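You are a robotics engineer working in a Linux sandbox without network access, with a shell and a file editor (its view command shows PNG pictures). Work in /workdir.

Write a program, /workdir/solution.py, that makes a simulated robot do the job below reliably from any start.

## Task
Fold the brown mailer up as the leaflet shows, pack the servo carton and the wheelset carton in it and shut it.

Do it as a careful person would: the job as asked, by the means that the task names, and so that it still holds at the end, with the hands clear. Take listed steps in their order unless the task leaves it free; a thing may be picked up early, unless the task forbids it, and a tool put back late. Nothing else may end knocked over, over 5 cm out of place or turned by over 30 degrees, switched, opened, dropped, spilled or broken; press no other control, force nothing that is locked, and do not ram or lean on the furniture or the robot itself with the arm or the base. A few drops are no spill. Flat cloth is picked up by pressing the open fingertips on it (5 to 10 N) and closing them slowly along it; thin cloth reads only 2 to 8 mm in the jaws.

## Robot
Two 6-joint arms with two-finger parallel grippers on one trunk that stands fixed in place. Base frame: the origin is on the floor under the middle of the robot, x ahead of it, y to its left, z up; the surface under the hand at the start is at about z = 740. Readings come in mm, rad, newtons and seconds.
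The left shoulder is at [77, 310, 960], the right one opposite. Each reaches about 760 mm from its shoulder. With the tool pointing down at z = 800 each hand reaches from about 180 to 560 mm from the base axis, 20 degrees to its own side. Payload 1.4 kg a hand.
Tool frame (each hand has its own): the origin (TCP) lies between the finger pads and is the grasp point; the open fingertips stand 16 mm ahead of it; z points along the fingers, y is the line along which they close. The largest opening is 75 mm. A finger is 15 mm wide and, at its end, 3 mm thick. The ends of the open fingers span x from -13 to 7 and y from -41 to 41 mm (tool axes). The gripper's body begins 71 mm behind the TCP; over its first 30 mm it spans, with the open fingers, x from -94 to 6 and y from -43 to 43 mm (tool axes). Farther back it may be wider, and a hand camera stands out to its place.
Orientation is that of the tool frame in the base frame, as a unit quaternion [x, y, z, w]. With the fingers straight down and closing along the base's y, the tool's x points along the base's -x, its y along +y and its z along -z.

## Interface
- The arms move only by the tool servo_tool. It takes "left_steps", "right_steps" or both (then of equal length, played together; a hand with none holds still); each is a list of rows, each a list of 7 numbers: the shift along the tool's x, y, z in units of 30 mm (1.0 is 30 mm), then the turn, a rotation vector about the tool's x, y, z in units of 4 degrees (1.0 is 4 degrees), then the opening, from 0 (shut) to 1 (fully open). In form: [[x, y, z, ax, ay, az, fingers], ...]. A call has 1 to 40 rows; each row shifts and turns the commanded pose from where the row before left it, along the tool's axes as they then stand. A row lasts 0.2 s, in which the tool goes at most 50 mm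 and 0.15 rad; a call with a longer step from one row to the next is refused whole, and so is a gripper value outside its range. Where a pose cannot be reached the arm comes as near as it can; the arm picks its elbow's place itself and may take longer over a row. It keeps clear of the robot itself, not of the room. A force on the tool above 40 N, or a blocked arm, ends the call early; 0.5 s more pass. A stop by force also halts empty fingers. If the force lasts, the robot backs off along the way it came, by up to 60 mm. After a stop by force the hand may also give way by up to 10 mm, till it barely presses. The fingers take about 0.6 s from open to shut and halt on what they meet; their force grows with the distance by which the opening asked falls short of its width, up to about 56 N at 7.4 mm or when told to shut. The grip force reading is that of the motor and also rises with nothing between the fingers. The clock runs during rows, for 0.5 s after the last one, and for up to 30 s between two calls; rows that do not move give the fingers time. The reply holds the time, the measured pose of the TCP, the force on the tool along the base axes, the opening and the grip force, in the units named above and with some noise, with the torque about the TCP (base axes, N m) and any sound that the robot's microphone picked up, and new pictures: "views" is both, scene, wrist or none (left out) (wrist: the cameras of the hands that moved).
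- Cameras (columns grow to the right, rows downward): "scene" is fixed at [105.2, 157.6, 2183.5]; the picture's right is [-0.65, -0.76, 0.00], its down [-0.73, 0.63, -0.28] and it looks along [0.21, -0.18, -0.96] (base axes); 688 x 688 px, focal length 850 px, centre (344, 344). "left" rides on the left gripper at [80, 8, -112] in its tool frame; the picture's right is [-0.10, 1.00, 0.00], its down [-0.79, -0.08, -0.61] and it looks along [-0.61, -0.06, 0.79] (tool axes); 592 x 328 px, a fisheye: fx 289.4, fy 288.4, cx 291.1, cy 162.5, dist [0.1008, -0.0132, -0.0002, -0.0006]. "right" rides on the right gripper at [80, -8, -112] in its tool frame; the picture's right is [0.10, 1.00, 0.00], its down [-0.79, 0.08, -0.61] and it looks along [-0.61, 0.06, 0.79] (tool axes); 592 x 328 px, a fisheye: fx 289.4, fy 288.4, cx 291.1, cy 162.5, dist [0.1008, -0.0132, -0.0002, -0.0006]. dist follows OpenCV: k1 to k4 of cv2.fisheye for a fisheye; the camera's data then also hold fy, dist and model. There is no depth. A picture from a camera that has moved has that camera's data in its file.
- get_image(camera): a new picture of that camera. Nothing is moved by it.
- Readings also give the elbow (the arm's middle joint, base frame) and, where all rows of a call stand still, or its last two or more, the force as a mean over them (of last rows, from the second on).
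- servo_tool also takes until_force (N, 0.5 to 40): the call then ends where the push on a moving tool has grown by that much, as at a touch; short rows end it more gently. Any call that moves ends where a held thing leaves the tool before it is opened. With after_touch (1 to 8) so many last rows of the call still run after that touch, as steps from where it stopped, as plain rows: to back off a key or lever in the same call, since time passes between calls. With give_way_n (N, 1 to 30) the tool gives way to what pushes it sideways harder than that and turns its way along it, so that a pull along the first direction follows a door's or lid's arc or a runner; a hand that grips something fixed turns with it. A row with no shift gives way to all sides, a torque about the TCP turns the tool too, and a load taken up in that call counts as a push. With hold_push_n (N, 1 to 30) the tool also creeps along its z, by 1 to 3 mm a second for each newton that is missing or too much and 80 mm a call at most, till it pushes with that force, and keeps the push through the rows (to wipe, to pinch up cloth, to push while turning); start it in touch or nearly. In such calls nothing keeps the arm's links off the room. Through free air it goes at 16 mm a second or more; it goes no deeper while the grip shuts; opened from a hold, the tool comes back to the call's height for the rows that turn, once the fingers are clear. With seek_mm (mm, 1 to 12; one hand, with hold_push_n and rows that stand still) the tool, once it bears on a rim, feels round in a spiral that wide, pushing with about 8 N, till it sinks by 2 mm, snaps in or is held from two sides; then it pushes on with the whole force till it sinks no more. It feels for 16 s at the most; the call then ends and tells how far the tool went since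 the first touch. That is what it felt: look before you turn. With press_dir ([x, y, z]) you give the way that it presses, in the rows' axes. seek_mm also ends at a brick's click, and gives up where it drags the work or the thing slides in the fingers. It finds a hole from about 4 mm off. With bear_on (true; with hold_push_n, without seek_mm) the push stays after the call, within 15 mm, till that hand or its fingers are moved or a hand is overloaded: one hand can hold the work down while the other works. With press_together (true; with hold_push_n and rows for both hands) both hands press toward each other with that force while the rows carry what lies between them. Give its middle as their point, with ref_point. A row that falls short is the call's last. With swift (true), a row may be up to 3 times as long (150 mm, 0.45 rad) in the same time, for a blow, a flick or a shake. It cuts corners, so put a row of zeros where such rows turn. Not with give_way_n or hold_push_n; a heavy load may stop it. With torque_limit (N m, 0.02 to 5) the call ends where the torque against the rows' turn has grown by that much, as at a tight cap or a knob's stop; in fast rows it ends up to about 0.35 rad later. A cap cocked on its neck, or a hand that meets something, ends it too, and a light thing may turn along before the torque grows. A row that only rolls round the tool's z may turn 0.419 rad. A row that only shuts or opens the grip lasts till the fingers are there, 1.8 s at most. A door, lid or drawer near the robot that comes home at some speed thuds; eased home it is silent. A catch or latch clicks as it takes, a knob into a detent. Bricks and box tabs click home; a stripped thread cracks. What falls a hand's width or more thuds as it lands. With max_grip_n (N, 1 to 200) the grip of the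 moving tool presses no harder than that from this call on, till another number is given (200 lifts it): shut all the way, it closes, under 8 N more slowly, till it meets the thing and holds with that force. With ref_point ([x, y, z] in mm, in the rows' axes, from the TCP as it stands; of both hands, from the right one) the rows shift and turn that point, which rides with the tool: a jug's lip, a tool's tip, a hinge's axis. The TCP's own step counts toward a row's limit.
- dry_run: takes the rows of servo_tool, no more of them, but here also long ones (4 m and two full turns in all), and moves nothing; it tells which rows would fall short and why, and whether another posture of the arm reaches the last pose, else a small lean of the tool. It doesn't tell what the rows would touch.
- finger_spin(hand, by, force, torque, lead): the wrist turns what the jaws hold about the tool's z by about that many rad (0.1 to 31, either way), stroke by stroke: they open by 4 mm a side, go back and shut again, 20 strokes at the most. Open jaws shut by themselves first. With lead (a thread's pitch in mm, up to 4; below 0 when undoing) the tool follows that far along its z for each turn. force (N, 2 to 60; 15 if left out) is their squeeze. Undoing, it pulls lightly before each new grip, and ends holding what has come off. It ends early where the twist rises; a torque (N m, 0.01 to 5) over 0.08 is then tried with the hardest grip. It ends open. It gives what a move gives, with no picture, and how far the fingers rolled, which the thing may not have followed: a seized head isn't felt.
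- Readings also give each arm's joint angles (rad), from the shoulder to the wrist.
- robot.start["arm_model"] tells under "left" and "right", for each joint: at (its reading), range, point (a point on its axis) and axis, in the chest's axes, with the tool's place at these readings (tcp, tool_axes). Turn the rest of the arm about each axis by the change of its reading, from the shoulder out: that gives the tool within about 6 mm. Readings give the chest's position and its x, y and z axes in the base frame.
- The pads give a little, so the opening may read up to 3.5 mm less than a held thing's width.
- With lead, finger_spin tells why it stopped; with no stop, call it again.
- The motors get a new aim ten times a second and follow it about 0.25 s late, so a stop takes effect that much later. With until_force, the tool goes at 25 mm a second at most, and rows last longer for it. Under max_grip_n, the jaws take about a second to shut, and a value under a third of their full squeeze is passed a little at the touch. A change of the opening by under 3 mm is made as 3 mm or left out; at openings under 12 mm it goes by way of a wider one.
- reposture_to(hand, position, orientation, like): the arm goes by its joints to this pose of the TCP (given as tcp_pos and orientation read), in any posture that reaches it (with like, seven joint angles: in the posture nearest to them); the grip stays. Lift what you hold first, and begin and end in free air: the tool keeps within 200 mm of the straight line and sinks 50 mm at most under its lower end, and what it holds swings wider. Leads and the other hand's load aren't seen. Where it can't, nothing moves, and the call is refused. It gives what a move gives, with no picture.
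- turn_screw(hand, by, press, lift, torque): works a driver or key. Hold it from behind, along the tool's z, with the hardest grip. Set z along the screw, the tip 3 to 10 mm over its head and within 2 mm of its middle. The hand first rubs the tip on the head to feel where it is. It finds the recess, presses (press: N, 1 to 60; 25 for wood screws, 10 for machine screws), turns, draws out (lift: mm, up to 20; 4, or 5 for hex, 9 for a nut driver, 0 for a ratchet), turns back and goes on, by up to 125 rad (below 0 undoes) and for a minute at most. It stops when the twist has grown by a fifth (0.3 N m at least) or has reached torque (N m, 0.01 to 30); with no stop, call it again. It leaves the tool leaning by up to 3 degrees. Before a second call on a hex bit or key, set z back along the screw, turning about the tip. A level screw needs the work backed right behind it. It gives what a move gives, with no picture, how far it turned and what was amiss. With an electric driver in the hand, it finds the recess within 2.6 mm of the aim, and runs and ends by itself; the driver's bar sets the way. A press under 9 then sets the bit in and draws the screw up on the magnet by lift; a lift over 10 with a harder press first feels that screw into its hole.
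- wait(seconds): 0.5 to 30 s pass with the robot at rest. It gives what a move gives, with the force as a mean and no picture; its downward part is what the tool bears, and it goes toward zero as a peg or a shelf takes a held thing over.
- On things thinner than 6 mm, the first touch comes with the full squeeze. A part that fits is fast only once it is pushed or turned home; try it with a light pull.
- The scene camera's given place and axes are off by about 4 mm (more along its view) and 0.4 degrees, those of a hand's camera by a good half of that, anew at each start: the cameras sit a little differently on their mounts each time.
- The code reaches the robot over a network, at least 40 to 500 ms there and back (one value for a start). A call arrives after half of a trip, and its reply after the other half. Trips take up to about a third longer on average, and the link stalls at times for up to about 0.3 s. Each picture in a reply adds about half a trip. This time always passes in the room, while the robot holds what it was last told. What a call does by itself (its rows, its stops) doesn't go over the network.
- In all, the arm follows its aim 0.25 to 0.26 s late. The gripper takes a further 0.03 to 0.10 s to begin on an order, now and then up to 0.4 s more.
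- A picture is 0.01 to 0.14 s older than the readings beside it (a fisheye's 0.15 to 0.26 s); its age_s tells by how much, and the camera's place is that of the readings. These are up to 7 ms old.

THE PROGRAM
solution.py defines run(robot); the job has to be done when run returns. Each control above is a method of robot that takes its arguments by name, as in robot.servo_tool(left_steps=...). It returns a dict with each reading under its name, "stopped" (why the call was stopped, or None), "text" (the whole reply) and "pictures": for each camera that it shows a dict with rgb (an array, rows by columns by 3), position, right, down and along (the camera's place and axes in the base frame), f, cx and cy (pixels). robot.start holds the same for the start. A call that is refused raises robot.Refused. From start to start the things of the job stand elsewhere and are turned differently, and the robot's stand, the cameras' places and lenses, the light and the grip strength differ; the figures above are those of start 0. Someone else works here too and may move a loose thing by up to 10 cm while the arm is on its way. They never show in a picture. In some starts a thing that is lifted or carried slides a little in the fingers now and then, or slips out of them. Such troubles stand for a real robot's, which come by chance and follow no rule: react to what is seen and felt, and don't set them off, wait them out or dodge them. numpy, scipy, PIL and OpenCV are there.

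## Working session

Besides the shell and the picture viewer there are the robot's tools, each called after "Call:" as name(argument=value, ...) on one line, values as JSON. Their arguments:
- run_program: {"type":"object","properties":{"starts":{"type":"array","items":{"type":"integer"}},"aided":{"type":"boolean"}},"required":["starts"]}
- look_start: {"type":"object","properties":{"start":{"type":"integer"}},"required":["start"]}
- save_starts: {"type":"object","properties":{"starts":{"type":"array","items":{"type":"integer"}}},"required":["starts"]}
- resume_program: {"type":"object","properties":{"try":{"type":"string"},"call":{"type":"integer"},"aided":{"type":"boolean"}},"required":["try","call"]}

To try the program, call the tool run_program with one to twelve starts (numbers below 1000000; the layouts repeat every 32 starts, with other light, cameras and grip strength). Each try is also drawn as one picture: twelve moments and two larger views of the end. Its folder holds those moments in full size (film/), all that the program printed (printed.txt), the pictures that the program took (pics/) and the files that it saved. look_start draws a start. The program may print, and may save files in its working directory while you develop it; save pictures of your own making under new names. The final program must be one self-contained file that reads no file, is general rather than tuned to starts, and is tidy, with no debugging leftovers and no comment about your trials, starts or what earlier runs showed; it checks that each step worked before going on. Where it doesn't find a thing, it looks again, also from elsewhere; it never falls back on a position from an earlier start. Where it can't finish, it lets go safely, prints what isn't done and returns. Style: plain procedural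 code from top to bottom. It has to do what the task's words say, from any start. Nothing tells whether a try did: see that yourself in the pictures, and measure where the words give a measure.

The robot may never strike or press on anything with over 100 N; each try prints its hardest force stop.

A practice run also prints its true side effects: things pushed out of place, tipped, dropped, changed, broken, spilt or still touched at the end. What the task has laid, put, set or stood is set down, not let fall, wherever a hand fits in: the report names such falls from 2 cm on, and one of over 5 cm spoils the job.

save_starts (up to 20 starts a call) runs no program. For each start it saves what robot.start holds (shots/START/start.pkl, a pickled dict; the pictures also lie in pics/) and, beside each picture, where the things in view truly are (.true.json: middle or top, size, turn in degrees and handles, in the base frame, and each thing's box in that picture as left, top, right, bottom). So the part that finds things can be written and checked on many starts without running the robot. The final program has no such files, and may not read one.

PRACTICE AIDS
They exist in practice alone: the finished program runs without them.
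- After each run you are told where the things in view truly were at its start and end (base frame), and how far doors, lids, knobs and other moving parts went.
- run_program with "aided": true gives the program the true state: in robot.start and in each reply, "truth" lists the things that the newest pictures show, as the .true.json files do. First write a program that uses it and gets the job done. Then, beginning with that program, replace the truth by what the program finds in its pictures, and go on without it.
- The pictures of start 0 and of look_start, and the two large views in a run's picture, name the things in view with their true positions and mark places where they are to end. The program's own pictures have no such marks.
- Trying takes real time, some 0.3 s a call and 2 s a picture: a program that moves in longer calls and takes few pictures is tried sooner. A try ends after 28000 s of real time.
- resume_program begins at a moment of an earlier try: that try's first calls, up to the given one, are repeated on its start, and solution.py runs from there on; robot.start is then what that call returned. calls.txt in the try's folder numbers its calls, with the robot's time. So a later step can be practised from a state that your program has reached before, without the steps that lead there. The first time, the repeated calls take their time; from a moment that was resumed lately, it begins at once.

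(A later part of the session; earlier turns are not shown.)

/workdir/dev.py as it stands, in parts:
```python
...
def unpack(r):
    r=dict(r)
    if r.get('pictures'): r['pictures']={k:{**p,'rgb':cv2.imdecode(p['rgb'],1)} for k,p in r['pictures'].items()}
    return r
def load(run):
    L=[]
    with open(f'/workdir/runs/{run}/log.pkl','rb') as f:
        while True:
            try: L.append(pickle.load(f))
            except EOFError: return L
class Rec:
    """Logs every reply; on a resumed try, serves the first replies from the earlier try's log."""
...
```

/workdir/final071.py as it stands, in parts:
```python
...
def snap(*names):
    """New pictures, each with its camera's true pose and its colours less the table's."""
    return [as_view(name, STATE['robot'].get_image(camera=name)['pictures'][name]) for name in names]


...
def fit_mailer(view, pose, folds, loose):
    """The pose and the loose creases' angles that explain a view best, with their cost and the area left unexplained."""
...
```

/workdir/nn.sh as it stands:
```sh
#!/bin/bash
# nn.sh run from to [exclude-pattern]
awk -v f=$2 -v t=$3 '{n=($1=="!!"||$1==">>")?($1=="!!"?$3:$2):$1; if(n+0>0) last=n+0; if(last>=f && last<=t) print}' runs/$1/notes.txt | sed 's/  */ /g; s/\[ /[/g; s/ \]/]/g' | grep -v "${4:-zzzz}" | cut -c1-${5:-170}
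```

```bash
cd /workdir && for s in 1 5 6; do echo "=== $s"; n=$(grep " pinned " runs/072_start$s/notes.txt | tail -1 | cut -d' ' -f1); ./nn.sh 072_start$s $((n-4)) 700 zzzz 230; done
```

```text
=== 1
490 look [420.9 -1.6 -1.7] err [-4.1 -3.6 -0.7] cost -19626 wrong 0 [] l=-1 | BW=89.3 FW=90.0 LBE=89.5 LIW=91.4 LLW=92.5 LOW=89.6 LWT=88.0 RIW=91.2 RLW=94.2 RWT=88.2 TF=64.5
492 1100 pinned l [-1.6 81.7 60.2] f [-1. 1. -15.1]
493 look [420.9 -0.8 -1.7] err [-4.1 -3.8 -0.7] cost -19107 wrong 0 [] l=-1 | BW=89.4 FW=90.0 LBE=89.9 LIW=88.4 LLW=92.4 LOW=90.3 LWT=92.0 RIW=91.2 RLW=94.2 RWT=88.2 TF=64.5
496 1107 lid 15 [425. 3. -1.] pin [-0.9 80.5 60.5] r [36.5 -13.2 149.7] f [-1.5 -0.2 -0.1]
497 1109 lid 35 [425. 3. -1.] pin [-0.9 80.5 60.5] r [14.3 -13.4 143.3] f [-2. -0.7 -0.6]
498 1111 lid 55 [425. 3. -1.] pin [-1.6 80.7 60.1] r [-11.6 -13.8 124.] f [-1.7 -0.7 -0.8]
501 look [419.5 -0.8 -1.9] err [-5.5 -3.8 -0.9] cost -19665 wrong 0 [] l=25 | BW=91.0 FW=90.0 LBE=90.0 LIW=86.3 LLW=92.6 LOW=90.4 LWT=94.0 lid=23.4 RBE=89.5 RIW=91.2 RLW=94.2 RWT=88.2 TF=64.3
504 1122 astride r [-20.8 -5.1 177.2] f [-0.1 0.5 1.8]
505 1124 fork 25 85 w 57/58 short [-0.2 -0.1 5.3] lead [-0.1 0. 1.6] [425. 3. -1.] r [-23.6 -5.2 145.] f [0.9 0.9 -0.3]
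506 1126 fork 34 100 w 48/48 short [6.7 8.7 6.3] lead [2. 0. 3.5] [425. 3. -1.] r [-37.6 3.6 124.] f [1.8 -0.5 -1.4]
507 1128 fork 44 107 w 45/44 short [4. 9.2 3.9] lead [4.8 0. 6.2] [425. 3. -1.] r [-41.3 4.2 109.6] f [2.7 -1.3 -3.]
508 1130 fork 45 114 w 40/40 short [3.7 9.2 1.8] lead [7.4 0. 7.5] [425. 3. -1.] r [-37.4 4.4 108.4] f [3. -1.1 -2.8]
509 1131 fork 48 119 w 38/38 short [3.3 11.2 2.7] lead [9.6 0. 9.4] [425. 3. -1.] r [-36.2 6.3 102.] f [3.7 -1.3 -2.7]
510 1133 fork 56 119 w 38/38 short [-0.7 11. 0.8] lead [9.2 0. 10.] [425. 3. -1.] r [-36.7 6.2 91.3] f [3.4 -0.7 -1.2]
511 1135 fork 64 113 w 38/39 short [-4. 10.8 -1.6] lead [6.4 0. 8.9] [425. 3. -1.] r [-38.6 5.9 83.8] f [3.2 -1.4 -3.4]
512 1136 fork 71 103 w 38/39 short [-3.5 7.7 -2.8] lead [3.9 0. 6.9] [425. 3. -1.] r [-45.1 2.6 81.9] f [1.3 -1.1 -4.9]
!! stopped 513 stopped in row 4 (right hand): the held thing left the tool; the commanded pose is now the measured one
515 1142 fork 77 92 w 38/38 short [-0.9 7. -0.4] lead [3.3 0. 6.6] [425. 3. -1.] r [-51.1 1.9 78.2] f [-1.2 -0.1 -2.4]
516 1144 down 80 r [-11.9 -0.6 79.5] f [-2.7 0.1 -0.8]
517 1145 down 90 r [-12.1 -0.6 72.1] f [-1.9 -1.1 -3.9]
518 1147 down 90 r [-12.8 -0.1 70.8] f [-1.8 -1.1 -7.8]
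519 1154 pressed r [-13.2 -0.7 70.9] f [-1.8 -1.1 -8.]
520 1158 shut r [-62. -2.6 141.6] f [-0.2 -0.1 0.1]
524 look [417.8 -0.5 -1.1] err [-6.2 -3.5 -0.1] cost -22665 wrong 0 [384, 384] | 
526 look [416.7 -1.8 -1.1] err [-7.3 -4.8 -0.1] cost -37752 wrong 41 [-10, 72] | BW=91.0 FW=89.5 LIW=85.4 LLW=92.6 LOW=89.6 LWT=95.0 lid=83.3 RBE=89.5 RIW=91.2 RLW=94.2 ROW=89.6 RWT=88.2 TF=95.8
=== 5
503 look [417.5 -0. -0.5] err [-5.5 2. 0.5] cost -21531 wrong 0 [] l=-0 | BW=89.3 FW=90.1 LIW=91.9 LLW=95.9 LOW=89.6 LWT=87.4 RBE=89.5 RIW=90.5 RLW=94.4 RWT=88.9 TF=64.7
505 942 pinned l [-2.2 82.3 61.7] f [-0.4 -0.1 -15.9]
506 look [417.5 0.7 -0.6] err [-5.5 1.7 0.4] cost -21278 wrong 0 [] l=-0 | BW=89.4 FW=90.1 LIW=88.1 LLW=95.8 LOW=89.7 LWT=92.3 RBE=89.5 RIW=90.5 RLW=94.4 RWT=88.9 TF=64.7
509 948 lid 15 [423. -1. -1.] pin [-2.4 80.7 61.4] r [35.3 -15.2 149.8] f [-1.3 -0.1 0.2]
510 949 lid 35 [423. -1. -1.] pin [-2.4 80.7 61.4] r [14.7 -15.1 142.7] f [-2.2 -0.3 -0.3]
511 951 lid 55 [423. -1. -1.] pin [-2.4 80.7 61.4] r [-10.1 -14.3 123.8] f [-1.2 -1.3 -1.8]
514 look [416. 0.7 -0.6] err [-7. 1.7 0.4] cost -17232 wrong 0 [] l=25 | BW=90.9 FW=90.1 LIW=86.3 LLW=95.8 LOW=90.4 LWT=94.1 lid=22.0 RBE=89.5 RIW=90.5 RLW=94.3 RWT=88.8 TF=64.5
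517 960 astride r [-20.6 -4.1 175.5] f [0.4 -0.8 -1.]
518 962 fork 25 85 w 56/58 short [-1.6 0.7 3.7] lead [-0.5 0. 1.1] [423. -1. -1.] r [-22. -4.3 146.3] f [0.8 0. -2.]
519 964 fork 34 100 w 48/48 short [5.1 5.4 5.2] lead [1.1 0. 2.7] [423. -1. -1.] r [-36.1 0.4 125.] f [1.7 -0.3 -2.]
520 966 fork 44 107 w 42/44 short [1.9 6.4 1.7] lead [2.4 0. 3.8] [423. -1. -1.] r [-38. 1.3 111.9] f [2.9 -1.4 -4.5]
521 967 fork 45 114 w 40/40 short [3.6 6.5 1.9] lead [4.9 0. 5.2] [423. -1. -1.] r [-37.2 1.6 108.3] f [3.4 -1.5 -4.5]
522 969 fork 48 119 w 40/38 short [2.5 7.2 1.] lead [6.7 0. 5.9] [423. -1. -1.] r [-36.6 2.2 103.3] f [4.5 -1.6 -4.7]
523 970 fork 56 119 w 40/38 short [1.4 7.6 2.] lead [7.7 0. 7.3] [423. -1. -1.] r [-40. 2.8 89.8] f [5.1 -1.5 -3.7]
524 971 fork 64 113 w 40/39 short [-0.8 7.7 -0.1] lead [7.1 0. 7.2] [423. -1. -1.] r [-43.1 2.9 82.1] f [3.8 -1.1 -3.1]
!! stopped 525 stopped in row 4 (right hand): the held thing left the tool; the commanded pose is now the measured one
527 975 fork 71 103 w 38/39 short [-2.1 5.5 -1.6] lead [5.6 0. 6.1] [423. -1. -1.] r [-46.8 0.6 81.] f [1.7 -0.7 -4.2]
528 977 fork 77 92 w 38/38 short [-1.8 4. 1.1] lead [4.3 0. 6.8] [423. -1. -1.] r [-50.5 -1. 76.7] f [-1.1 0.4 -1.5]
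529 978 down 80 r [-9.3 -0.5 79.6] f [-3. 0.1 -0.6]
530 980 down 90 r [-10.3 -0.8 72.6] f [-2.2 -0.9 -3.3]
531 982 down 90 r [-10.3 -0.8 72.1] f [-2. -1.1 -7.7]
532 988 pressed r [-10.6 -0.6 71.3] f [-2. -1.1 -7.6]
533 992 shut r [-62.8 -1.6 142.] f [-0.3 0.1 1.2]
537 look [415.2 2.7 0.4] err [-5.8 2.7 0.4] cost -24218 wrong 0 [3, -28] | 
539 look [414.9 2.7 0.5] err [-6.1 2.7 0.5] cost -37574 wrong 138 [6, 101] | BW=91.1 FW=89.6 LIW=85.4 LLW=95.9 LOW=89.6 LWT=95.0 lid=83.5 RBE=89.5 RIW=90.6 RLW=94.3 ROW=89.6 RWT=88.8 TF=95.7
=== 6
495 look [420.2 -1.3 -2.7] err [-2.8 8.7 0.3] cost -15053 wrong 0 [] l=-1 | BW=89.3 FW=90.0 LBE=89.5 LIW=91.8 LLW=94.1 LOW=89.6 LWT=87.5 RIW=90.4 RLW=93.5 RWT=89.0 TF=64.7
497 1022 pinned l [-3.7 83. 62.1] f [-0.4 0.6 -15.5]
498 look [419.8 -1.6 -2.6] err [-3.2 8.4 0.4] cost -14244 wrong 0 [] l=-1 | BW=89.4 FW=90.0 LBE=89.7 LIW=91.8 LLW=94.1 LOW=90.1 LWT=87.5 RIW=90.4 RLW=93.5 RWT=89.0 TF=64.7
501 1028 lid 15 [423. -10. -3.] pin [-2.9 83. 62.4] r [35.1 -14.7 150.4] f [-1.5 0.2 0.2]
502 1030 lid 35 [423. -10. -3.] pin [-2.9 83. 62.4] r [13.1 -15. 142.9] f [-1.9 -0.4 -0.6]
503 1032 lid 55 [423. -10. -3.] pin [-2.5 82.9 62.5] r [-13.8 -15.5 125.5] f [-1. -0.7 -1.6]
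506 look [418.6 -1.6 -2.] err [-4.4 8.4 1.] cost -12983 wrong 0 [] l=26 | BW=91.0 FW=90.0 LBE=90.1 LIW=91.8 LLW=94.1 LOW=90.4 LWT=87.5 lid=24.1 RBE=89.5 RIW=90.4 RLW=93.4 RWT=88.9 TF=64.5
510 1043 astride r [-23.2 -4.7 172.7] f [0. 0.2 1.1]
511 1045 fork 27 85 w 57/58 short [1.4 0.5 5.8] lead [0.4 0. 1.7] [423. -10. -3.] r [-27.3 -4.4 142.2] f [1.1 0.5 0.1]
512 1047 fork 35 100 w 48/48 short [5.1 4. 4.5] lead [1.9 0. 3.1] [423. -10. -3.] r [-37. -0.9 124.6] f [2.1 -0.5 -2.7]
513 1048 fork 44 107 w 45/44 short [3.7 4.5 2.6] lead [4.5 0. 4.9] [423. -10. -3.] r [-41.2 -0.3 110.8] f [2.7 -0.5 -2.9]
514 1050 fork 45 114 w 40/40 short [4.5 4. 0.1] lead [7.7 0. 5.] [423. -10. -3.] r [-38. -0.7 110.2] f [3.3 -0.4 -3.2]
515 1051 fork 48 119 w 40/38 short [4.2 5.9 3.6] lead [10.6 0. 7.5] [423. -10. -3.] r [-38.3 1.2 100.9] f [3.9 -0.4 -2.2]
516 1053 fork 56 119 w 40/38 short [2.4 5.5 2.9] lead [12.3 0. 9.6] [423. -10. -3.] r [-40.9 0.8 88.9] f [4. 0.1 -1.5]
517 1054 fork 64 113 w 39/39 short [-2. 5.3 -3.] lead [10.8 0. 7.5] [423. -10. -3.] r [-41.8 0.5 85.1] f [4.7 -1. -3.9]
!! stopped 518 stopped in row 4 (right hand): the held thing left the tool; the commanded pose is now the measured one
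520 1059 fork 71 103 w 38/39 short [-5.2 3.2 -2.4] lead [7.2 0. 5.8] [423. -10. -3.] r [-43.5 -1.9 81.7] f [1.6 -0.3 -4.4]
521 1061 fork 77 92 w 38/38 short [-3.1 2.3 0.1] lead [5. 0. 5.8] [423. -10. -3.] r [-49.4 -2.8 77.6] f [-1.2 0.6 -1.5]
522 1063 down 80 r [-12.4 -1.7 78.1] f [-2.9 0.5 0.4]
523 1065 down 90 r [-13.4 -2. 67.6] f [-1.8 -0.4 -1.9]
524 1066 down 90 r [-13.5 -2. 66.8] f [-1.7 -0.3 -5.8]
525 1073 pressed r [-13.4 -2. 66.8] f [-1.7 -0.3 -5.8]
526 1077 shut r [-62.2 -5. 143.] f [0. 0.1 1.4]
530 look [418.9 -2. -2.3] err [-4.1 8. 0.7] cost -24677 wrong 0 [301, 644] | 
532 look [418.3 -3.9 -2.1] err [-4.7 6.1 0.9] cost -38365 wrong 17 [24, 124] | BW=91.0 FW=89.3 LIW=91.8 LLW=94.1 LOW=89.6 LWT=87.6 lid=91.5 RBE=89.5 RIW=90.5 RLW=93.4 ROW=89.6 RWT=88.9 TF=88.1
```

```bash
cd /workdir && ./nn.sh 072_start1 120 180 zzzz 200; echo; ./nn.sh 072_start4 150 170 zzzz 200; grep -l "leant" runs/0[56]*/notes.txt | while read f; do echo $f $(grep -c leant $f) $(grep leant $f | head -1); done
```

```text
123 look [412.4 53.2 -21.5] err [-5.6 -3.8 -0.5] cost -70594 wrong 0 [] bw=76 | 
126 look [413.4 55.2 -21.1] err [-5.6 -3.8 -0.1] cost -64860 wrong 0 [] bw=76 | BW=78.3 FW=80.6
131 339 pinched 2.8 r [-59.5 22.9 47.6] f [0.2 -0.3 0.1]
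132 look [414.4 54.7 -20.7] err [-4.6 -5.3 -0.7] cost -64021 wrong 0 [] bw=76 | BW=77.9 FW=81.3
138 look [419. 0.3 0.] err [-5. -4.7 0.] cost -56354 wrong 0 [] bw=74 | BW=76.0 FW=89.5
143 359 18 polar 20 38 short [-2. -6. 2.1] lag -9 lead [-1.4 -4.2 1.5] give [-0.2 0.5 -0.]
144 360 37 polar 29 37 short [-0.7 0. 0.4] lag 0 lead [-1.9 -4.2 1.8] give [0. 0. -0.3]
145 362 56 polar 46 38 short [-0.8 1.5 0.2] lag 2 lead [-2.5 -3.1 1.9] give [0. 0. -0.3]
146 363 75 polar 63 34 short [2.7 2. 0.4] lag 3 lead [-0.6 -1.8 2.2] give [-0.3 0.2 0.7]
147 364 94 polar 83 34 short [2.7 1. -2.1] lag 2 lead [1.3 -1.1 0.7] give [-0.2 0.3 0.7]
148 366 113 polar 106 36 short [-0.1 -1.5 0.2] lag -2 lead [1.2 -2.1 0.9] give [-0.3 -0.3 -0.]
149 367 132 polar 124 34 short [1.7 -1. -0.7] lag -2 lead [2.4 -2.8 0.4] give [-0.4 -0.2 -0.]
150 368 150 polar 143 35 short [1.5 -2.3 -1.2] lag -4 lead [3.4 -4.4 -0.4] give [0.5 -0.4 -0.]
151 376 flap polar 145 38 l [-32.2 54.3 24.2] f [-0.6 -0.5 0.5]
156 384 19 polar 16 36 short [-0.7 -4. 0.8] lag -6 lead [-0.5 -2.8 0.6] give [0. -0. 0.]
157 386 39 polar 22 35 short [2.6 4.3 -3.6] lag 8 lead [1.3 0.2 -1.9] give [0.6 0. 0.3]
 >> 158 ['the right forearm leant on something, up to 8 N']
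158 387 58 polar 31 33 short [5.9 9.9 -3.1] lag 19 lead [5.4 7.1 -4.1] give [0.5 0.4 -0.3]
 >> 159 ['the right forearm leant on something, up to 7 N']
159 389 72 polar 38 23 short [16.8 6.9 -6.8] lag 21 lead [10. 11.9 -8.] give [0.5 0.3 -0.3]
 >> 160 ['the right forearm leant on something, up to 9 N']
160 391 83 polar 49 15 short [22.8 2.7 -2.1] lag 12 lead [10. 13.8 -8.] give [0.4 0.1 -0.1]
 >> 161 ['the right forearm leant on something, up to 11 N']
161 392 102 polar 106 7 short [28.5 -6. -2.9] lag -43 lead [10. 9.6 -8.] give [0.8 0.3 -0.5]
 >> 162 ['the right forearm leant on something, up to 11 N']
162 394 122 polar 158 8 short [29. -9.8 -2.9] lag -59 lead [10. 2.7 -8.] give [0.9 1.1 -0.3]
 >> 163 ['the right forearm leant on something, up to 9 N']
163 395 142 polar -176 14 short [29.4 -14.7 -4.7] lag -69 lead [10. -7.6 -8.] give [4.5 0.4 -2.6]
 >> 164 ['the right forearm leant on something, up to 5 N']
164 397 155 polar -169 14 short [28.5 -14.7 -5.7] lag -66 lead [10. -16. -8.] give [4.5 -0.6 -2.6]
 >> 165 ['the right forearm leant on something, up to 12 N']
165 404 flap polar 178 14 l [59.8 71. 25.7] f [-2.4 -5.9 -2.]
 >> 166 ['the right forearm leant on something, up to 12 N']
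 >> 167 ['the right forearm leant on something, up to 8 N']
 >> 168 ['the right forearm leant on something, up to 10 N']
168 411 nudged l [38.1 117.2 120.6] f [-0.3 0.5 0.6]
 >> 169 ['the right forearm leant on something, up to 10 N']
 >> 170 ['the right forearm leant on something, up to 8 N']
 >> 171 ['the right forearm leant on something, up to 10 N']
172 look [414. -4.4 0.6] err [-6. -4.4 -0.4] cost -32608 wrong 0 [-49] bw=92 | BW=94.9 FW=91.7 LBE=21.9 LFE=90.8
 >> 173 ['the right forearm leant on something, up to 7 N']
177 look [414.6 -3.6 0.1] err [-6.4 -3.6 -0.9] cost -71001 wrong 330 [] bw=77 | LBE=21.9 LFE=90.8

150 372 113 polar 105 36 short [1.3 -0.6 1.2] lag -1 lead [0.2 -1.8 1.6] give [0.7 -0.1 -0.6]
151 373 132 polar 124 35 short [1.7 -0.7 -1.3] lag -1 lead [1.4 -2.4 0.7] give [0.6 -0.3 -0.6]
152 374 150 polar 142 37 short [-0.4 -1.4 -0.2] lag -2 lead [1.1 -3.4 0.6] give [0.5 -0.5 -0.6]
153 381 flap polar 144 37 l [-32.7 55.3 23.7] f [-0.9 -0.3 0.3]
156 389 nudged l [39.4 117.3 119.5] f [-0.4 0.6 0.8]
 >> 163 ['the right forearm leant on something, up to 4 N']
163 400 19 polar 15 37 short [-1.5 -3.1 2.5] lag -5 lead [-1. -2.2 1.7] give [-0. 0. 0.]
 >> 164 ['the right forearm leant on something, up to 5 N']
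164 402 39 polar 28 36 short [-0.4 1.3 0.] lag 2 lead [-1.3 -1.3 1.8] give [-0. 0. 0.]
 >> 165 ['the right forearm leant on something, up to 5 N']
165 403 58 polar 54 39 short [-3.7 -2.5 2.2] lag -4 lead [-3.9 -3. 3.3] give [0.4 0.4 -0.3]
166 404 78 polar 68 37 short [-1.2 0.8 0.2] lag 1 lead [-4.7 -2.5 3.4] give [0.5 0.3 -0.3]
167 406 98 polar 87 39 short [-2.3 1.7 -2.9] lag 3 lead [-6. -1.3 1.4] give [0.5 0.1 -0.3]
168 407 117 polar 105 33 short [3.2 1.3 -1.8] lag 2 lead [-3.8 -0.4 0.1] give [0.5 -0.1 -0.3]
169 409 137 polar 124 33 short [3. 1.4 -0.2] lag 3 lead [-1.6 0.6 -0.] give [0.4 -0.2 -0.3]
170 410 155 polar 146 33 short [2.9 -1.6 -2.1] lag -3 lead [0.4 -0.5 -1.5] give [0.1 -0.8 -0.1]
runs/051_start13/notes.txt 8 >> 425 ['right hand out of reach, approached as far as the arm can: row 5 (row 5: the arm would meet the other arm; short by 5.0 mm and 0.052 rad)', 'the right forearm leant on something, up to 5 N']
runs/051_start2/notes.txt 9 >> 148 ['the right forearm leant on something, up to 6 N']
runs/052_start2/notes.txt 5 >> 161 ['the right forearm leant on something, up to 9 N']
runs/056_start29/notes.txt 18 >> 150 ['the left forearm leant on something, up to 9 N']
runs/063_start26/notes.txt 9 >> 152 ['the left forearm leant on something, up to 9 N']
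```

```bash
cd /workdir && cat sheet.py && for s in 1 3 4 5 6 7; do grep "lid 55\| pinned \|pressed" runs/072_start$s/notes.txt | sed 's/  */ /g' | cut -c1-120; done; for s in 8 18 26 29 13 21; do grep "lid 55\|pressed" runs/063_start$s/notes.txt | sed 's/  */ /g' | cut -c1-120 | head -2; done
python3 - <<'E'
import dev, cv2, numpy as np
ims=[]
L=dev.load('072_start1')
for k in (138,172):
    r=dev.unpack(L[k][2]); im=r['pictures']['scene']['rgb']; ims.append(cv2.resize(im[150:550,150:600],None,fx=1.6,fy=1.6))
cv2.imwrite('v/a.png',np.hstack(ims)[...,::-1])
ims=[]
for s,k in ((1,526),(5,539),(6,532),(7,562)):
    L=dev.load(f'072_start{s}'); r=dev.unpack(L[k][2]); ims.append(r['pictures']['right']['rgb'])
cv2.imwrite('v/b.png',np.vstack([np.hstack(ims[:2]),np.hstack(ims[2:])])[...,::-1])
E
```

```text
import sys,dev,cv2,numpy as np,core
# usage: sheet.py run first last [cams] [cols]
run=sys.argv[1];a=int(sys.argv[2]);b=int(sys.argv[3]);cams=sys.argv[4] if len(sys.argv)>4 else 'slr';cols=int(sys.argv[5]) if len(sys.argv)>5 else 4
pick=[int(x) for x in sys.argv[6].split(',')] if len(sys.argv)>6 else None
L=dev.load(run);T=[]
W=1600//cols;H=W*3//4 if 's' in cams else W*328//592
for n,(name,kw,r) in enumerate(L):
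    if not a<=n<=b or (pick and n not in pick): continue
    for k,p in dev.unpack(r).get('pictures',{}).items():
        if k[0] not in cams: continue
        im=p['rgb'][...,::-1].copy()
        if k=='scene':
            c=core.project(p,core.camera_of(p),np.array([400,0,780.]));c2=core.project(p,core.camera_of(p),np.array([500,0,780.]))
            s=W/np.linalg.norm(c2-c)/5.6; ang=np.degrees(np.arctan2(*(c2-c)[::-1]))+90
            M=cv2.getRotationMatrix2D(tuple(c),ang,s);M[:,2]+=np.array([W/2,H*.58])-c
            im=cv2.warpAffine(im,M,(W,H),flags=cv2.INTER_CUBIC)
        else:
            im=cv2.resize(im,(W,W*328//592),interpolation=cv2.INTER_AREA if W<592 else cv2.INTER_CUBIC); im=np.vstack([im,np.zeros((H-len(im),W,3),'u1')])
        im=np.uint8(255*(im/255.)**.8)
        cv2.putText(im,f'{n}{k[0]}',(3,18),0,.6,(0,0,255),2);T.append(im)
T+=[T[0]*0]*(-len(T)%cols)
cv2.imwrite('v/a.png',np.vstack([np.hstack(T[i:i+cols]) for i in range(0,len(T),cols)]))
492 1100 pinned l [-1.6 81.7 60.2] f [ -1. 1. -15.1]
498 1111 lid 55 [425. 3. -1.] pin [-1.6 80.7 60.1] r [-11.6 -13.8 124. ] f [-1.7 -0.7 -0.8]
519 1154 pressed r [-13.2 -0.7 70.9] f [-1.8 -1.1 -8. ]
524 1096 pinned l [-3.2 81.5 62.3] f [ -0.2 -1.1 -16.9]
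530 1106 lid 55 [433. -7. -3.] pin [-3.4 82.2 61.4] r [ -7.8 -10.3 124.1] f [-1.7 -1.5 -2. ]
550 1147 pressed r [-16.3 -0.2 64. ] f [-1.4 -0.4 -5.5]
504 1084 pinned l [-0.3 82.9 63. ] f [ -0.3 -0.8 -17.1]
510 1095 lid 55 [426. -2. -1.] pin [-1. 82.8 61.4] r [-11.4 -14.3 123.3] f [-1.2 -1. -1.7]
528 1133 pressed r [-16.4 -1. 64.5] f [-1.4 -0.5 -6.2]
505 942 pinned l [-2.2 82.3 61.7] f [ -0.4 -0.1 -15.9]
511 951 lid 55 [423. -1. -1.] pin [-2.4 80.7 61.4] r [-10.1 -14.3 123.8] f [-1.2 -1.3 -1.8]
532 988 pressed r [-10.6 -0.6 71.3] f [-2. -1.1 -7.6]
497 1022 pinned l [-3.7 83. 62.1] f [ -0.4 0.6 -15.5]
503 1032 lid 55 [423. -10. -3.] pin [-2.5 82.9 62.5] r [-13.8 -15.5 125.5] f [-1. -0.7 -1.6]
525 1073 pressed r [-13.4 -2. 66.8] f [-1.7 -0.3 -5.8]
527 1148 pinned l [-4.7 83.6 60.4] f [ -0.6 -0.9 -17.1]
533 1158 lid 55 [425. -2. -2.] pin [-4.4 83.1 60.8] r [-12.2 -13.5 124.4] f [-1.3 -0.9 -1.6]
555 1203 pressed r [-13.7 0. 67.2] f [-1.7 -0.8 -6.4]
560 1086 lid 55 [410. 3. -1.] pin [-1.5 82.7 64.4] r [-12.8 -15.6 123.4] f [-1.5 -0.4 -0.5]
579 1123 pressed r [-8.8 -6.2 65.2] f [-1.1 0.5 -4.4]
558 1111 lid 55 [387. 0. -2.] pin [-38.6 120.7 0.1] r [-13.8 -19.4 129.1] f [ 0.3 -1.5 -3.7]
576 1149 pressed r [-16.6 -5.2 65. ] f [-0.2 0.4 -4.6]
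494 930 lid 55 [422. 5. -1.] pin [-0.6 83.1 63.5] r [-12.7 -13.3 125.5] f [-1.7 -0.6 -0.6]
513 966 pressed r [-9.5 -1.7 64.9] f [-1.5 0.3 -4.4]
1050 2130 lid 55 [429. 2. 0.] pin [-4.6 82.8 62.8] r [-11.8 -13.6 117.5] f [-3.5 1.4 2.8]
1069 2167 pressed r [-10.4 -2.5 67.2] f [-1. -0.3 -5.4]
632 1159 lid 55 [432. 2. -1.] pin [ 0. 84.8 64. ] r [-11.1 -12.7 124.5] f [-1.5 -1. -1.1]
651 1195 pressed r [-11.5 0.5 71.5] f [-1.4 -0.5 -6.8]
610 1077 lid 55 [424. 7. -2.] pin [-5.6 84.9 61.2] r [-11.3 -12.6 123.6] f [-1.6 -1. -0.9]
630 1112 pressed r [-11.8 -1.4 68.9] f [-0.9 -0.4 -5.9]
```

View /workdir/v/a.png

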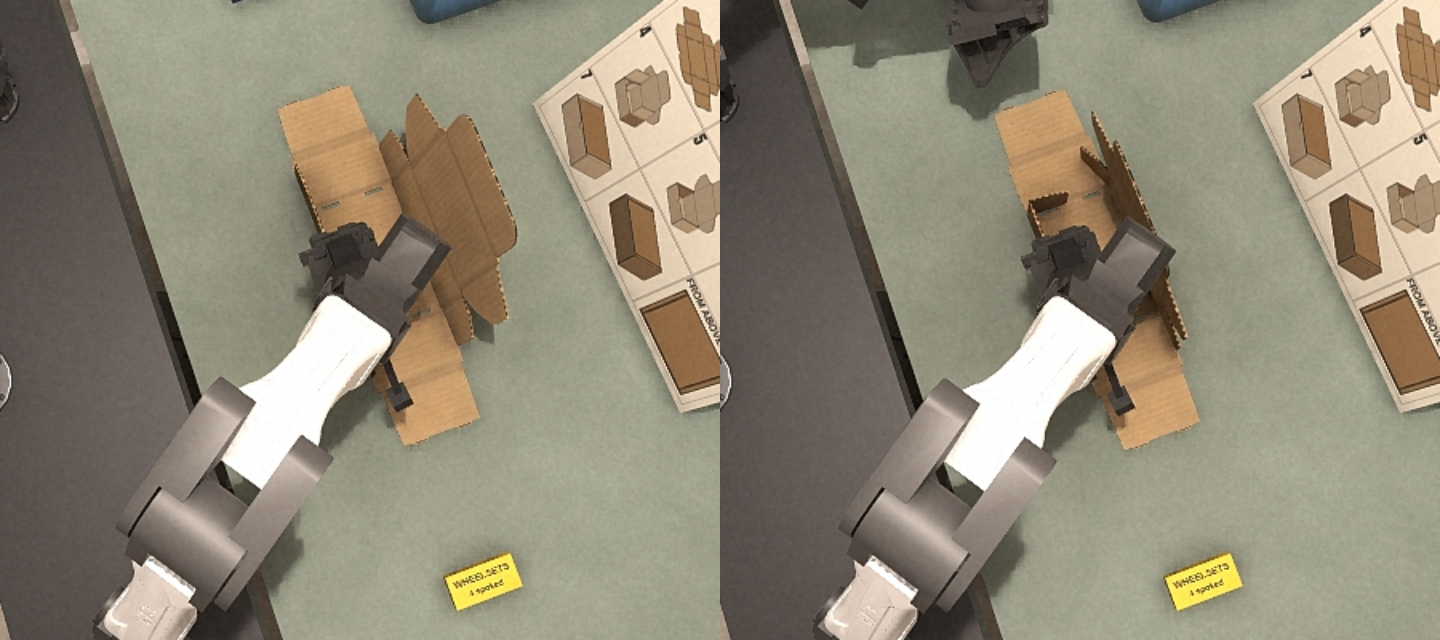

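View /workdir/v/b.png

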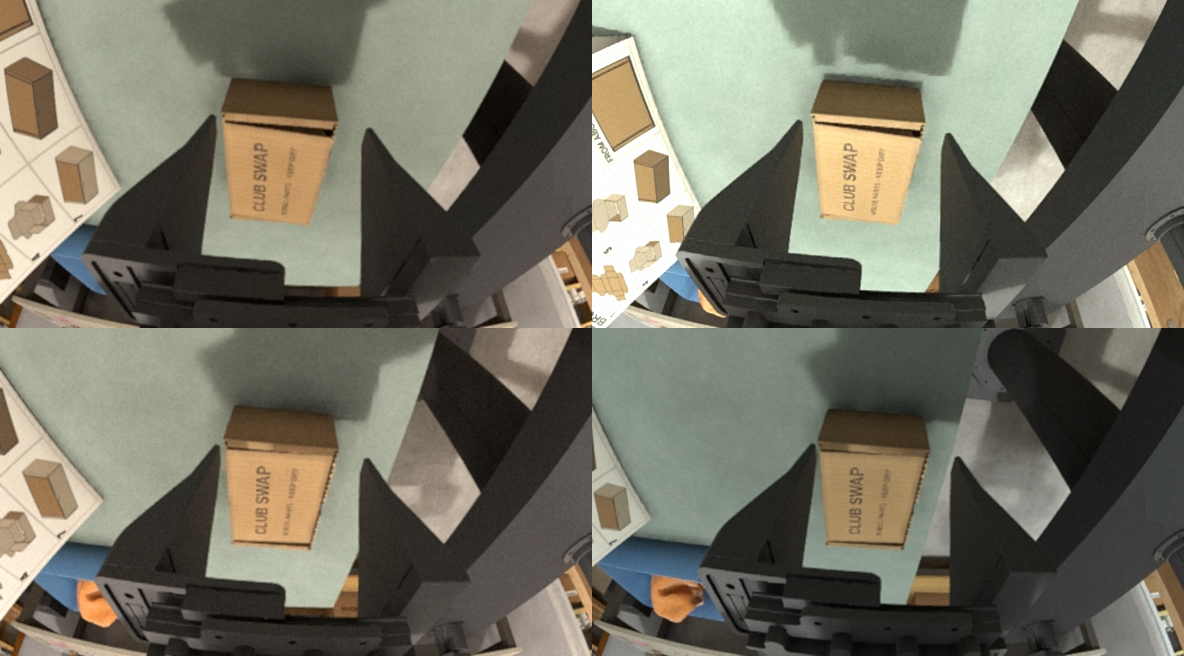

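```bash
cd /workdir && cat replay.py; cat > lidchk.py <<'E'
import sys, os, pickle, numpy as np, cv2
os.makedirs('/tmp/rp',exist_ok=True); os.chdir('/tmp/rp'); sys.path.insert(0,'/workdir')
import dev, steps, sight, core
run=sys.argv[1]
n=len(dev.load(run))-1
class End(Exception): pass
orig=steps.look
def look(*f,camera='scene'):
    if camera!='scene':
        view,=sight.snap(camera)
        pickle.dump((view,{k:v for k,v in core.STATE.items() if k not in('robot','reply','dbg')},core.ARM),open(f'/workdir/v/side_{run}.pkl','wb'))
        raise End()
    return orig(*f)
steps.look=look
try: steps.run(dev.Rec(None,run,n))
except End: print(run,'saved')
E
nproc; time (for s in 1 5 6 7 3 4; do python3 lidchk.py 072_start$s & done; wait)
```

```text
"""Replays a logged run offline up to a call: python3 -i replay.py run call"""
import sys,os,dev,core,steps,numpy as np
class Done(Exception): pass
class End:
    start={'t':1}
    class Refused(Exception): pass
    def __getattr__(s,n):
        raise Done()
def replay(run,call,job=None):
    os.makedirs('/tmp/rp',exist_ok=True); os.chdir('/tmp/rp')
    r=dev.Rec(End(),run,call); core.set_up(r)
    try: (job or steps.job)()
    except Done: pass
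    os.chdir('/workdir')
    return r
2
Stopped, because . Not done: the lid is not shut.
Stopped, because . Not done: the lid is not shut.
Stopped, because . Not done: the lid is not shut.
Stopped, because . Not done: the lid is not shut.
Stopped, because . Not done: the lid is not shut.
Stopped, because . Not done: the lid is not shut.Traceback (most recent call last):
  File "/workdir/steps.py", line 998, in run
    shut_lid('right')
    ~~~~~~~~^^^^^^^^^
  File "/workdir/steps.py", line 943, in shut_lid
    elif is_shut(hand):
         ~~~~~~~^^^^^^
  File "/workdir/steps.py", line 911, in is_shut
    shut = look({'lid': 75}, {'lid': 60}, camera=hand)
  File "/workdir/lidchk.py", line 12, in look
    raise End()
End

During handling of the above exception, another exception occurred:

Traceback (most recent call last):
  File "/workdir/lidchk.py", line 15, in <module>
    try: steps.run(dev.Rec(None,run,n))
         ~~~~~~~~~^^^^^^^^^^^^^^^^^^^^^
  File "/workdir/steps.py", line 1003, in run
    withdraw()
    ~~~~~~~~^^
  File "/workdir/steps.py", line 980, in withdraw
    unpinch(hand)
    ~~~~~~~^^^^^^
  File "/workdir/steps.py", line 355, in unpinch
    move(hand, (vec(p[0], p[1], max(p[2], TABLE + 100)), R), rest=0)
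    ~~~~^^^^^^^^^^^^^^^^^^^^^^^^^^^^^^^^^^^^^^^^^^^^^^^^^^^^^^^^^^^^
  File "/workdir/core.py", line 246, in move
    return play({hand: trace(hand, waypoints, speed)}, **options)
  File "/workdir/core.py", line 220, in play
    reply = STATE['reply'] = STATE['robot'].servo_tool(**steps, **options)
                             ~~~~~~~~~~~~~~~~~~~~~~~~~^^^^^^^^^^^^^^^^^^^^
  File "/workdir/dev.py", line 45, in call
    else: r=getattr(s.r,name)(**kw)
            ~~~~~~~^^^^^^^^^^
AttributeError: 'NoneType' object has no attribute 'servo_tool'
Traceback (most recent call last):
  File "/workdir/steps.py", line 998, in run
    shut_lid('right')
    ~~~~~~~~^^^^^^^^^
  File "/workdir/steps.py", line 943, in shut_lid
    elif is_shut(hand):
         ~~~~~~~^^^^^^
  File "/workdir/steps.py", line 911, in is_shut
    shut = look({'lid': 75}, {'lid': 60}, camera=hand)
  File "/workdir/lidchk.py", line 12, in look
    raise End()
End

During handling of the above exception, another exception occurred:

Traceback (most recent call last):
  File "/workdir/lidchk.py", line 15, in <module>
    try: steps.run(dev.Rec(None,run,n))
         ~~~~~~~~~^^^^^^^^^^^^^^^^^^^^^
  File "/workdir/steps.py", line 1003, in run
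    withdraw()
    ~~~~~~~~^^
  File "/workdir/steps.py", line 980, in withdraw
    unpinch(hand)
    ~~~~~~~^^^^^^
  File "/workdir/steps.py", line 355, in unpinch
    move(hand, (vec(p[0], p[1], max(p[2], TABLE + 100)), R), rest=0)
    ~~~~^^^^^^^^^^^^^^^^^^^^^^^^^^^^^^^^^^^^^^^^^^^^^^^^^^^^^^^^^^^^
  File "/workdir/core.py", line 246, in move
    return play({hand: trace(hand, waypoints, speed)}, **options)
  File "/workdir/core.py", line 220, in play
    reply = STATE['reply'] = STATE['robot'].servo_tool(**steps, **options)
                             ~~~~~~~~~~~~~~~~~~~~~~~~~^^^^^^^^^^^^^^^^^^^^
  File "/workdir/dev.py", line 45, in call
    else: r=getattr(s.r,name)(**kw)
            ~~~~~~~^^^^^^^^^^
AttributeError: 'NoneType' object has no attribute 'servo_tool'
Traceback (most recent call last):
  File "/workdir/steps.py", line 998, in run
    shut_lid('right')
    ~~~~~~~~^^^^^^^^^
  File "/workdir/steps.py", line 943, in shut_lid
    elif is_shut(hand):
         ~~~~~~~^^^^^^
  File "/workdir/steps.py", line 911, in is_shut
    shut = look({'lid': 75}, {'lid': 60}, camera=hand)
  File "/workdir/lidchk.py", line 12, in look
    raise End()
End

During handling of the above exception, another exception occurred:

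Traceback (most recent call last):
  File "/workdir/lidchk.py", line 15, in <module>
    try: steps.run(dev.Rec(None,run,n))
         ~~~~~~~~~^^^^^^^^^^^^^^^^^^^^^
  File "/workdir/steps.py", line 1003, in run
    withdraw()
    ~~~~~~~~^^
  File "/workdir/steps.py", line 980, in withdraw
    unpinch(hand)
    ~~~~~~~^^^^^^
  File "/workdir/steps.py", line 355, in unpinch
    move(hand, (vec(p[0], p[1], max(p[2], TABLE + 100)), R), rest=0)
    ~~~~^^^^^^^^^^^^^^^^^^^^^^^^^^^^^^^^^^^^^^^^^^^^^^^^^^^^^^^^^^^^
  File "/workdir/core.py", line 246, in move
    return play({hand: trace(hand, waypoints, speed)}, **options)
  File "/workdir/core.py", line 220, in play
    reply = STATE['reply'] = STATE['robot'].servo_tool(**steps, **options)
                             ~~~~~~~~~~~~~~~~~~~~~~~~~^^^^^^^^^^^^^^^^^^^^
  File "/workdir/dev.py", line 45, in call
    else: r=getattr(s.r,name)(**kw)
            ~~~~~~~^^^^^^^^^^
AttributeError: 'NoneType' object has no attribute 'servo_tool'
Traceback (most recent call last):
  File "/workdir/steps.py", line 998, in run
    shut_lid('right')
    ~~~~~~~~^^^^^^^^^
  File "/workdir/steps.py", line 943, in shut_lid
    elif is_shut(hand):
         ~~~~~~~^^^^^^
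  File "/workdir/steps.py", line 911, in is_shut
    shut = look({'lid': 75}, {'lid': 60}, camera=hand)
  File "/workdir/lidchk.py", line 12, in look
    raise End()
End

During handling of the above exception, another exception occurred:

Traceback (most recent call last):
  File "/workdir/lidchk.py", line 15, in <module>
    try: steps.run(dev.Rec(None,run,n))
         ~~~~~~~~~^^^^^^^^^^^^^^^^^^^^^
  File "/workdir/steps.py", line 1003, in run
    withdraw()
    ~~~~~~~~^^
  File "/workdir/steps.py", line 980, in withdraw
    unpinch(hand)
    ~~~~~~~^^^^^^
  File "/workdir/steps.py", line 355, in unpinch
    move(hand, (vec(p[0], p[1], max(p[2], TABLE + 100)), R), rest=0)
    ~~~~^^^^^^^^^^^^^^^^^^^^^^^^^^^^^^^^^^^^^^^^^^^^^^^^^^^^^^^^^^^^
  File "/workdir/core.py", line 246, in move
    return play({hand: trace(hand, waypoints, speed)}, **options)
  File "/workdir/core.py", line 220, in play
    reply = STATE['reply'] = STATE['robot'].servo_tool(**steps, **options)
                             ~~~~~~~~~~~~~~~~~~~~~~~~~^^^^^^^^^^^^^^^^^^^^
  File "/workdir/dev.py", line 45, in call
    else: r=getattr(s.r,name)(**kw)
            ~~~~~~~^^^^^^^^^^
AttributeError: 'NoneType' object has no attribute 'servo_tool'
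Traceback (most recent call last):
  File "/workdir/steps.py", line 998, in run
    shut_lid('right')
    ~~~~~~~~^^^^^^^^^
  File "/workdir/steps.py", line 943, in shut_lid
    elif is_shut(hand):
         ~~~~~~~^^^^^^
  File "/workdir/steps.py", line 911, in is_shut
    shut = look({'lid': 75}, {'lid': 60}, camera=hand)
  File "/workdir/lidchk.py", line 12, in look
    raise End()
End

During handling of the above exception, another exception occurred:

Traceback (most recent call last):
  File "/workdir/lidchk.py", line 15, in <module>
    try: steps.run(dev.Rec(None,run,n))
         ~~~~~~~~~^^^^^^^^^^^^^^^^^^^^^
  File "/workdir/steps.py", line 1003, in run
    withdraw()
    ~~~~~~~~^^
  File "/workdir/steps.py", line 980, in withdraw
    unpinch(hand)
    ~~~~~~~^^^^^^
  File "/workdir/steps.py", line 355, in unpinch
    move(hand, (vec(p[0], p[1], max(p[2], TABLE + 100)), R), rest=0)
    ~~~~^^^^^^^^^^^^^^^^^^^^^^^^^^^^^^^^^^^^^^^^^^^^^^^^^^^^^^^^^^^^
  File "/workdir/core.py", line 246, in move
    return play({hand: trace(hand, waypoints, speed)}, **options)
  File "/workdir/core.py", line 220, in play
    reply = STATE['reply'] = STATE['robot'].servo_tool(**steps, **options)
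                             ~~~~~~~~~~~~~~~~~~~~~~~~~^^^^^^^^^^^^^^^^^^^^
  File "/workdir/dev.py", line 45, in call
    else: r=getattr(s.r,name)(**kw)
            ~~~~~~~^^^^^^^^^^
AttributeError: 'NoneType' object has no attribute 'servo_tool'
Traceback (most recent call last):
  File "/workdir/steps.py", line 998, in run
    shut_lid('right')
    ~~~~~~~~^^^^^^^^^
  File "/workdir/steps.py", line 943, in shut_lid
    elif is_shut(hand):
         ~~~~~~~^^^^^^
  File "/workdir/steps.py", line 911, in is_shut
    shut = look({'lid': 75}, {'lid': 60}, camera=hand)
  File "/workdir/lidchk.py", line 12, in look
    raise End()
End

During handling of the above exception, another exception occurred:

Traceback (most recent call last):
  File "/workdir/lidchk.py", line 15, in <module>
    try: steps.run(dev.Rec(None,run,n))
         ~~~~~~~~~^^^^^^^^^^^^^^^^^^^^^
  File "/workdir/steps.py", line 1003, in run
    withdraw()
    ~~~~~~~~^^
  File "/workdir/steps.py", line 980, in withdraw
    unpinch(hand)
    ~~~~~~~^^^^^^
  File "/workdir/steps.py", line 355, in unpinch
    move(hand, (vec(p[0], p[1], max(p[2], TABLE + 100)), R), rest=0)
    ~~~~^^^^^^^^^^^^^^^^^^^^^^^^^^^^^^^^^^^^^^^^^^^^^^^^^^^^^^^^^^^^
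  File "/workdir/core.py", line 246, in move
    return play({hand: trace(hand, waypoints, speed)}, **options)
  File "/workdir/core.py", line 220, in play
    reply = STATE['reply'] = STATE['robot'].servo_tool(**steps, **options)
                             ~~~~~~~~~~~~~~~~~~~~~~~~~^^^^^^^^^^^^^^^^^^^^
  File "/workdir/dev.py", line 45, in call
    else: r=getattr(s.r,name)(**kw)
            ~~~~~~~^^^^^^^^^^
AttributeError: 'NoneType' object has no attribute 'servo_tool'

real	1m15.168s
user	2m17.203s
sys	0m6.609s
```

```bash
cd /workdir && sed -i 's/class End(Exception)/class End(BaseException)/' lidchk.py && cat > lid2.py <<'E'
import sys, pickle, numpy as np, cv2, core, sight, dev
ims=[]
for s in (1,5,6,7,3,4):
    view,st,arm=pickle.load(open(f'v/side_072_start{s}.pkl','rb')); core.STATE.update(st); core.ARM.update(arm)
    out=[]
    for lid in (92,88,84,80,76,70,60):
        f=sight.fit_mailer(view,st['pose'],{**st['folds'],'lid':lid},{})
        out.append((round(f['cost']),f['wrong']))
        if lid==92:
            cards,mask=core.STATE['dbg']; im=np.dstack([np.uint8(cards*100+128)]*3); im[cv2.Canny(mask*255,50,100)>0]=(0,0,255); ims.append(im[260:500,230:630])
    print(s,np.round(view['camera'][0]),[(c-out[0][0],w) for c,w in out])
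cv2.imwrite('v/a.png',np.vstack([np.hstack(ims[:3]),np.hstack(ims[3:])]))
E
python3 lid2.py
```

```text
1 [ 417. -254. 1021.] [(0, 41), (0, 41), (108, 41), (1049, 558), (2252, 1492), (5428, 3435), (11600, 8463)]
5 [ 418. -253. 1027.] [(0, 138), (0, 138), (164, 138), (1079, 755), (2242, 1502), (5376, 3796), (11474, 8934)]
6 [ 414. -258. 1027.] [(0, 17), (0, 17), (234, 49), (1159, 612), (2318, 1594), (5388, 3495), (11562, 8666)]
7 [ 417. -256. 1031.] [(0, 337), (0, 337), (228, 347), (1144, 988), (2175, 1797), (5204, 3541), (9059, 6732)]
3 [ 413. -261. 1026.] [(0, 101), (0, 101), (306, 190), (1236, 840), (2409, 1763), (5609, 3797), (11648, 8616)]
4 [ 426. -256. 1028.] [(0, 274), (0, 274), (224, 295), (1124, 953), (2201, 1834), (5312, 3690), (11373, 8358)]
```

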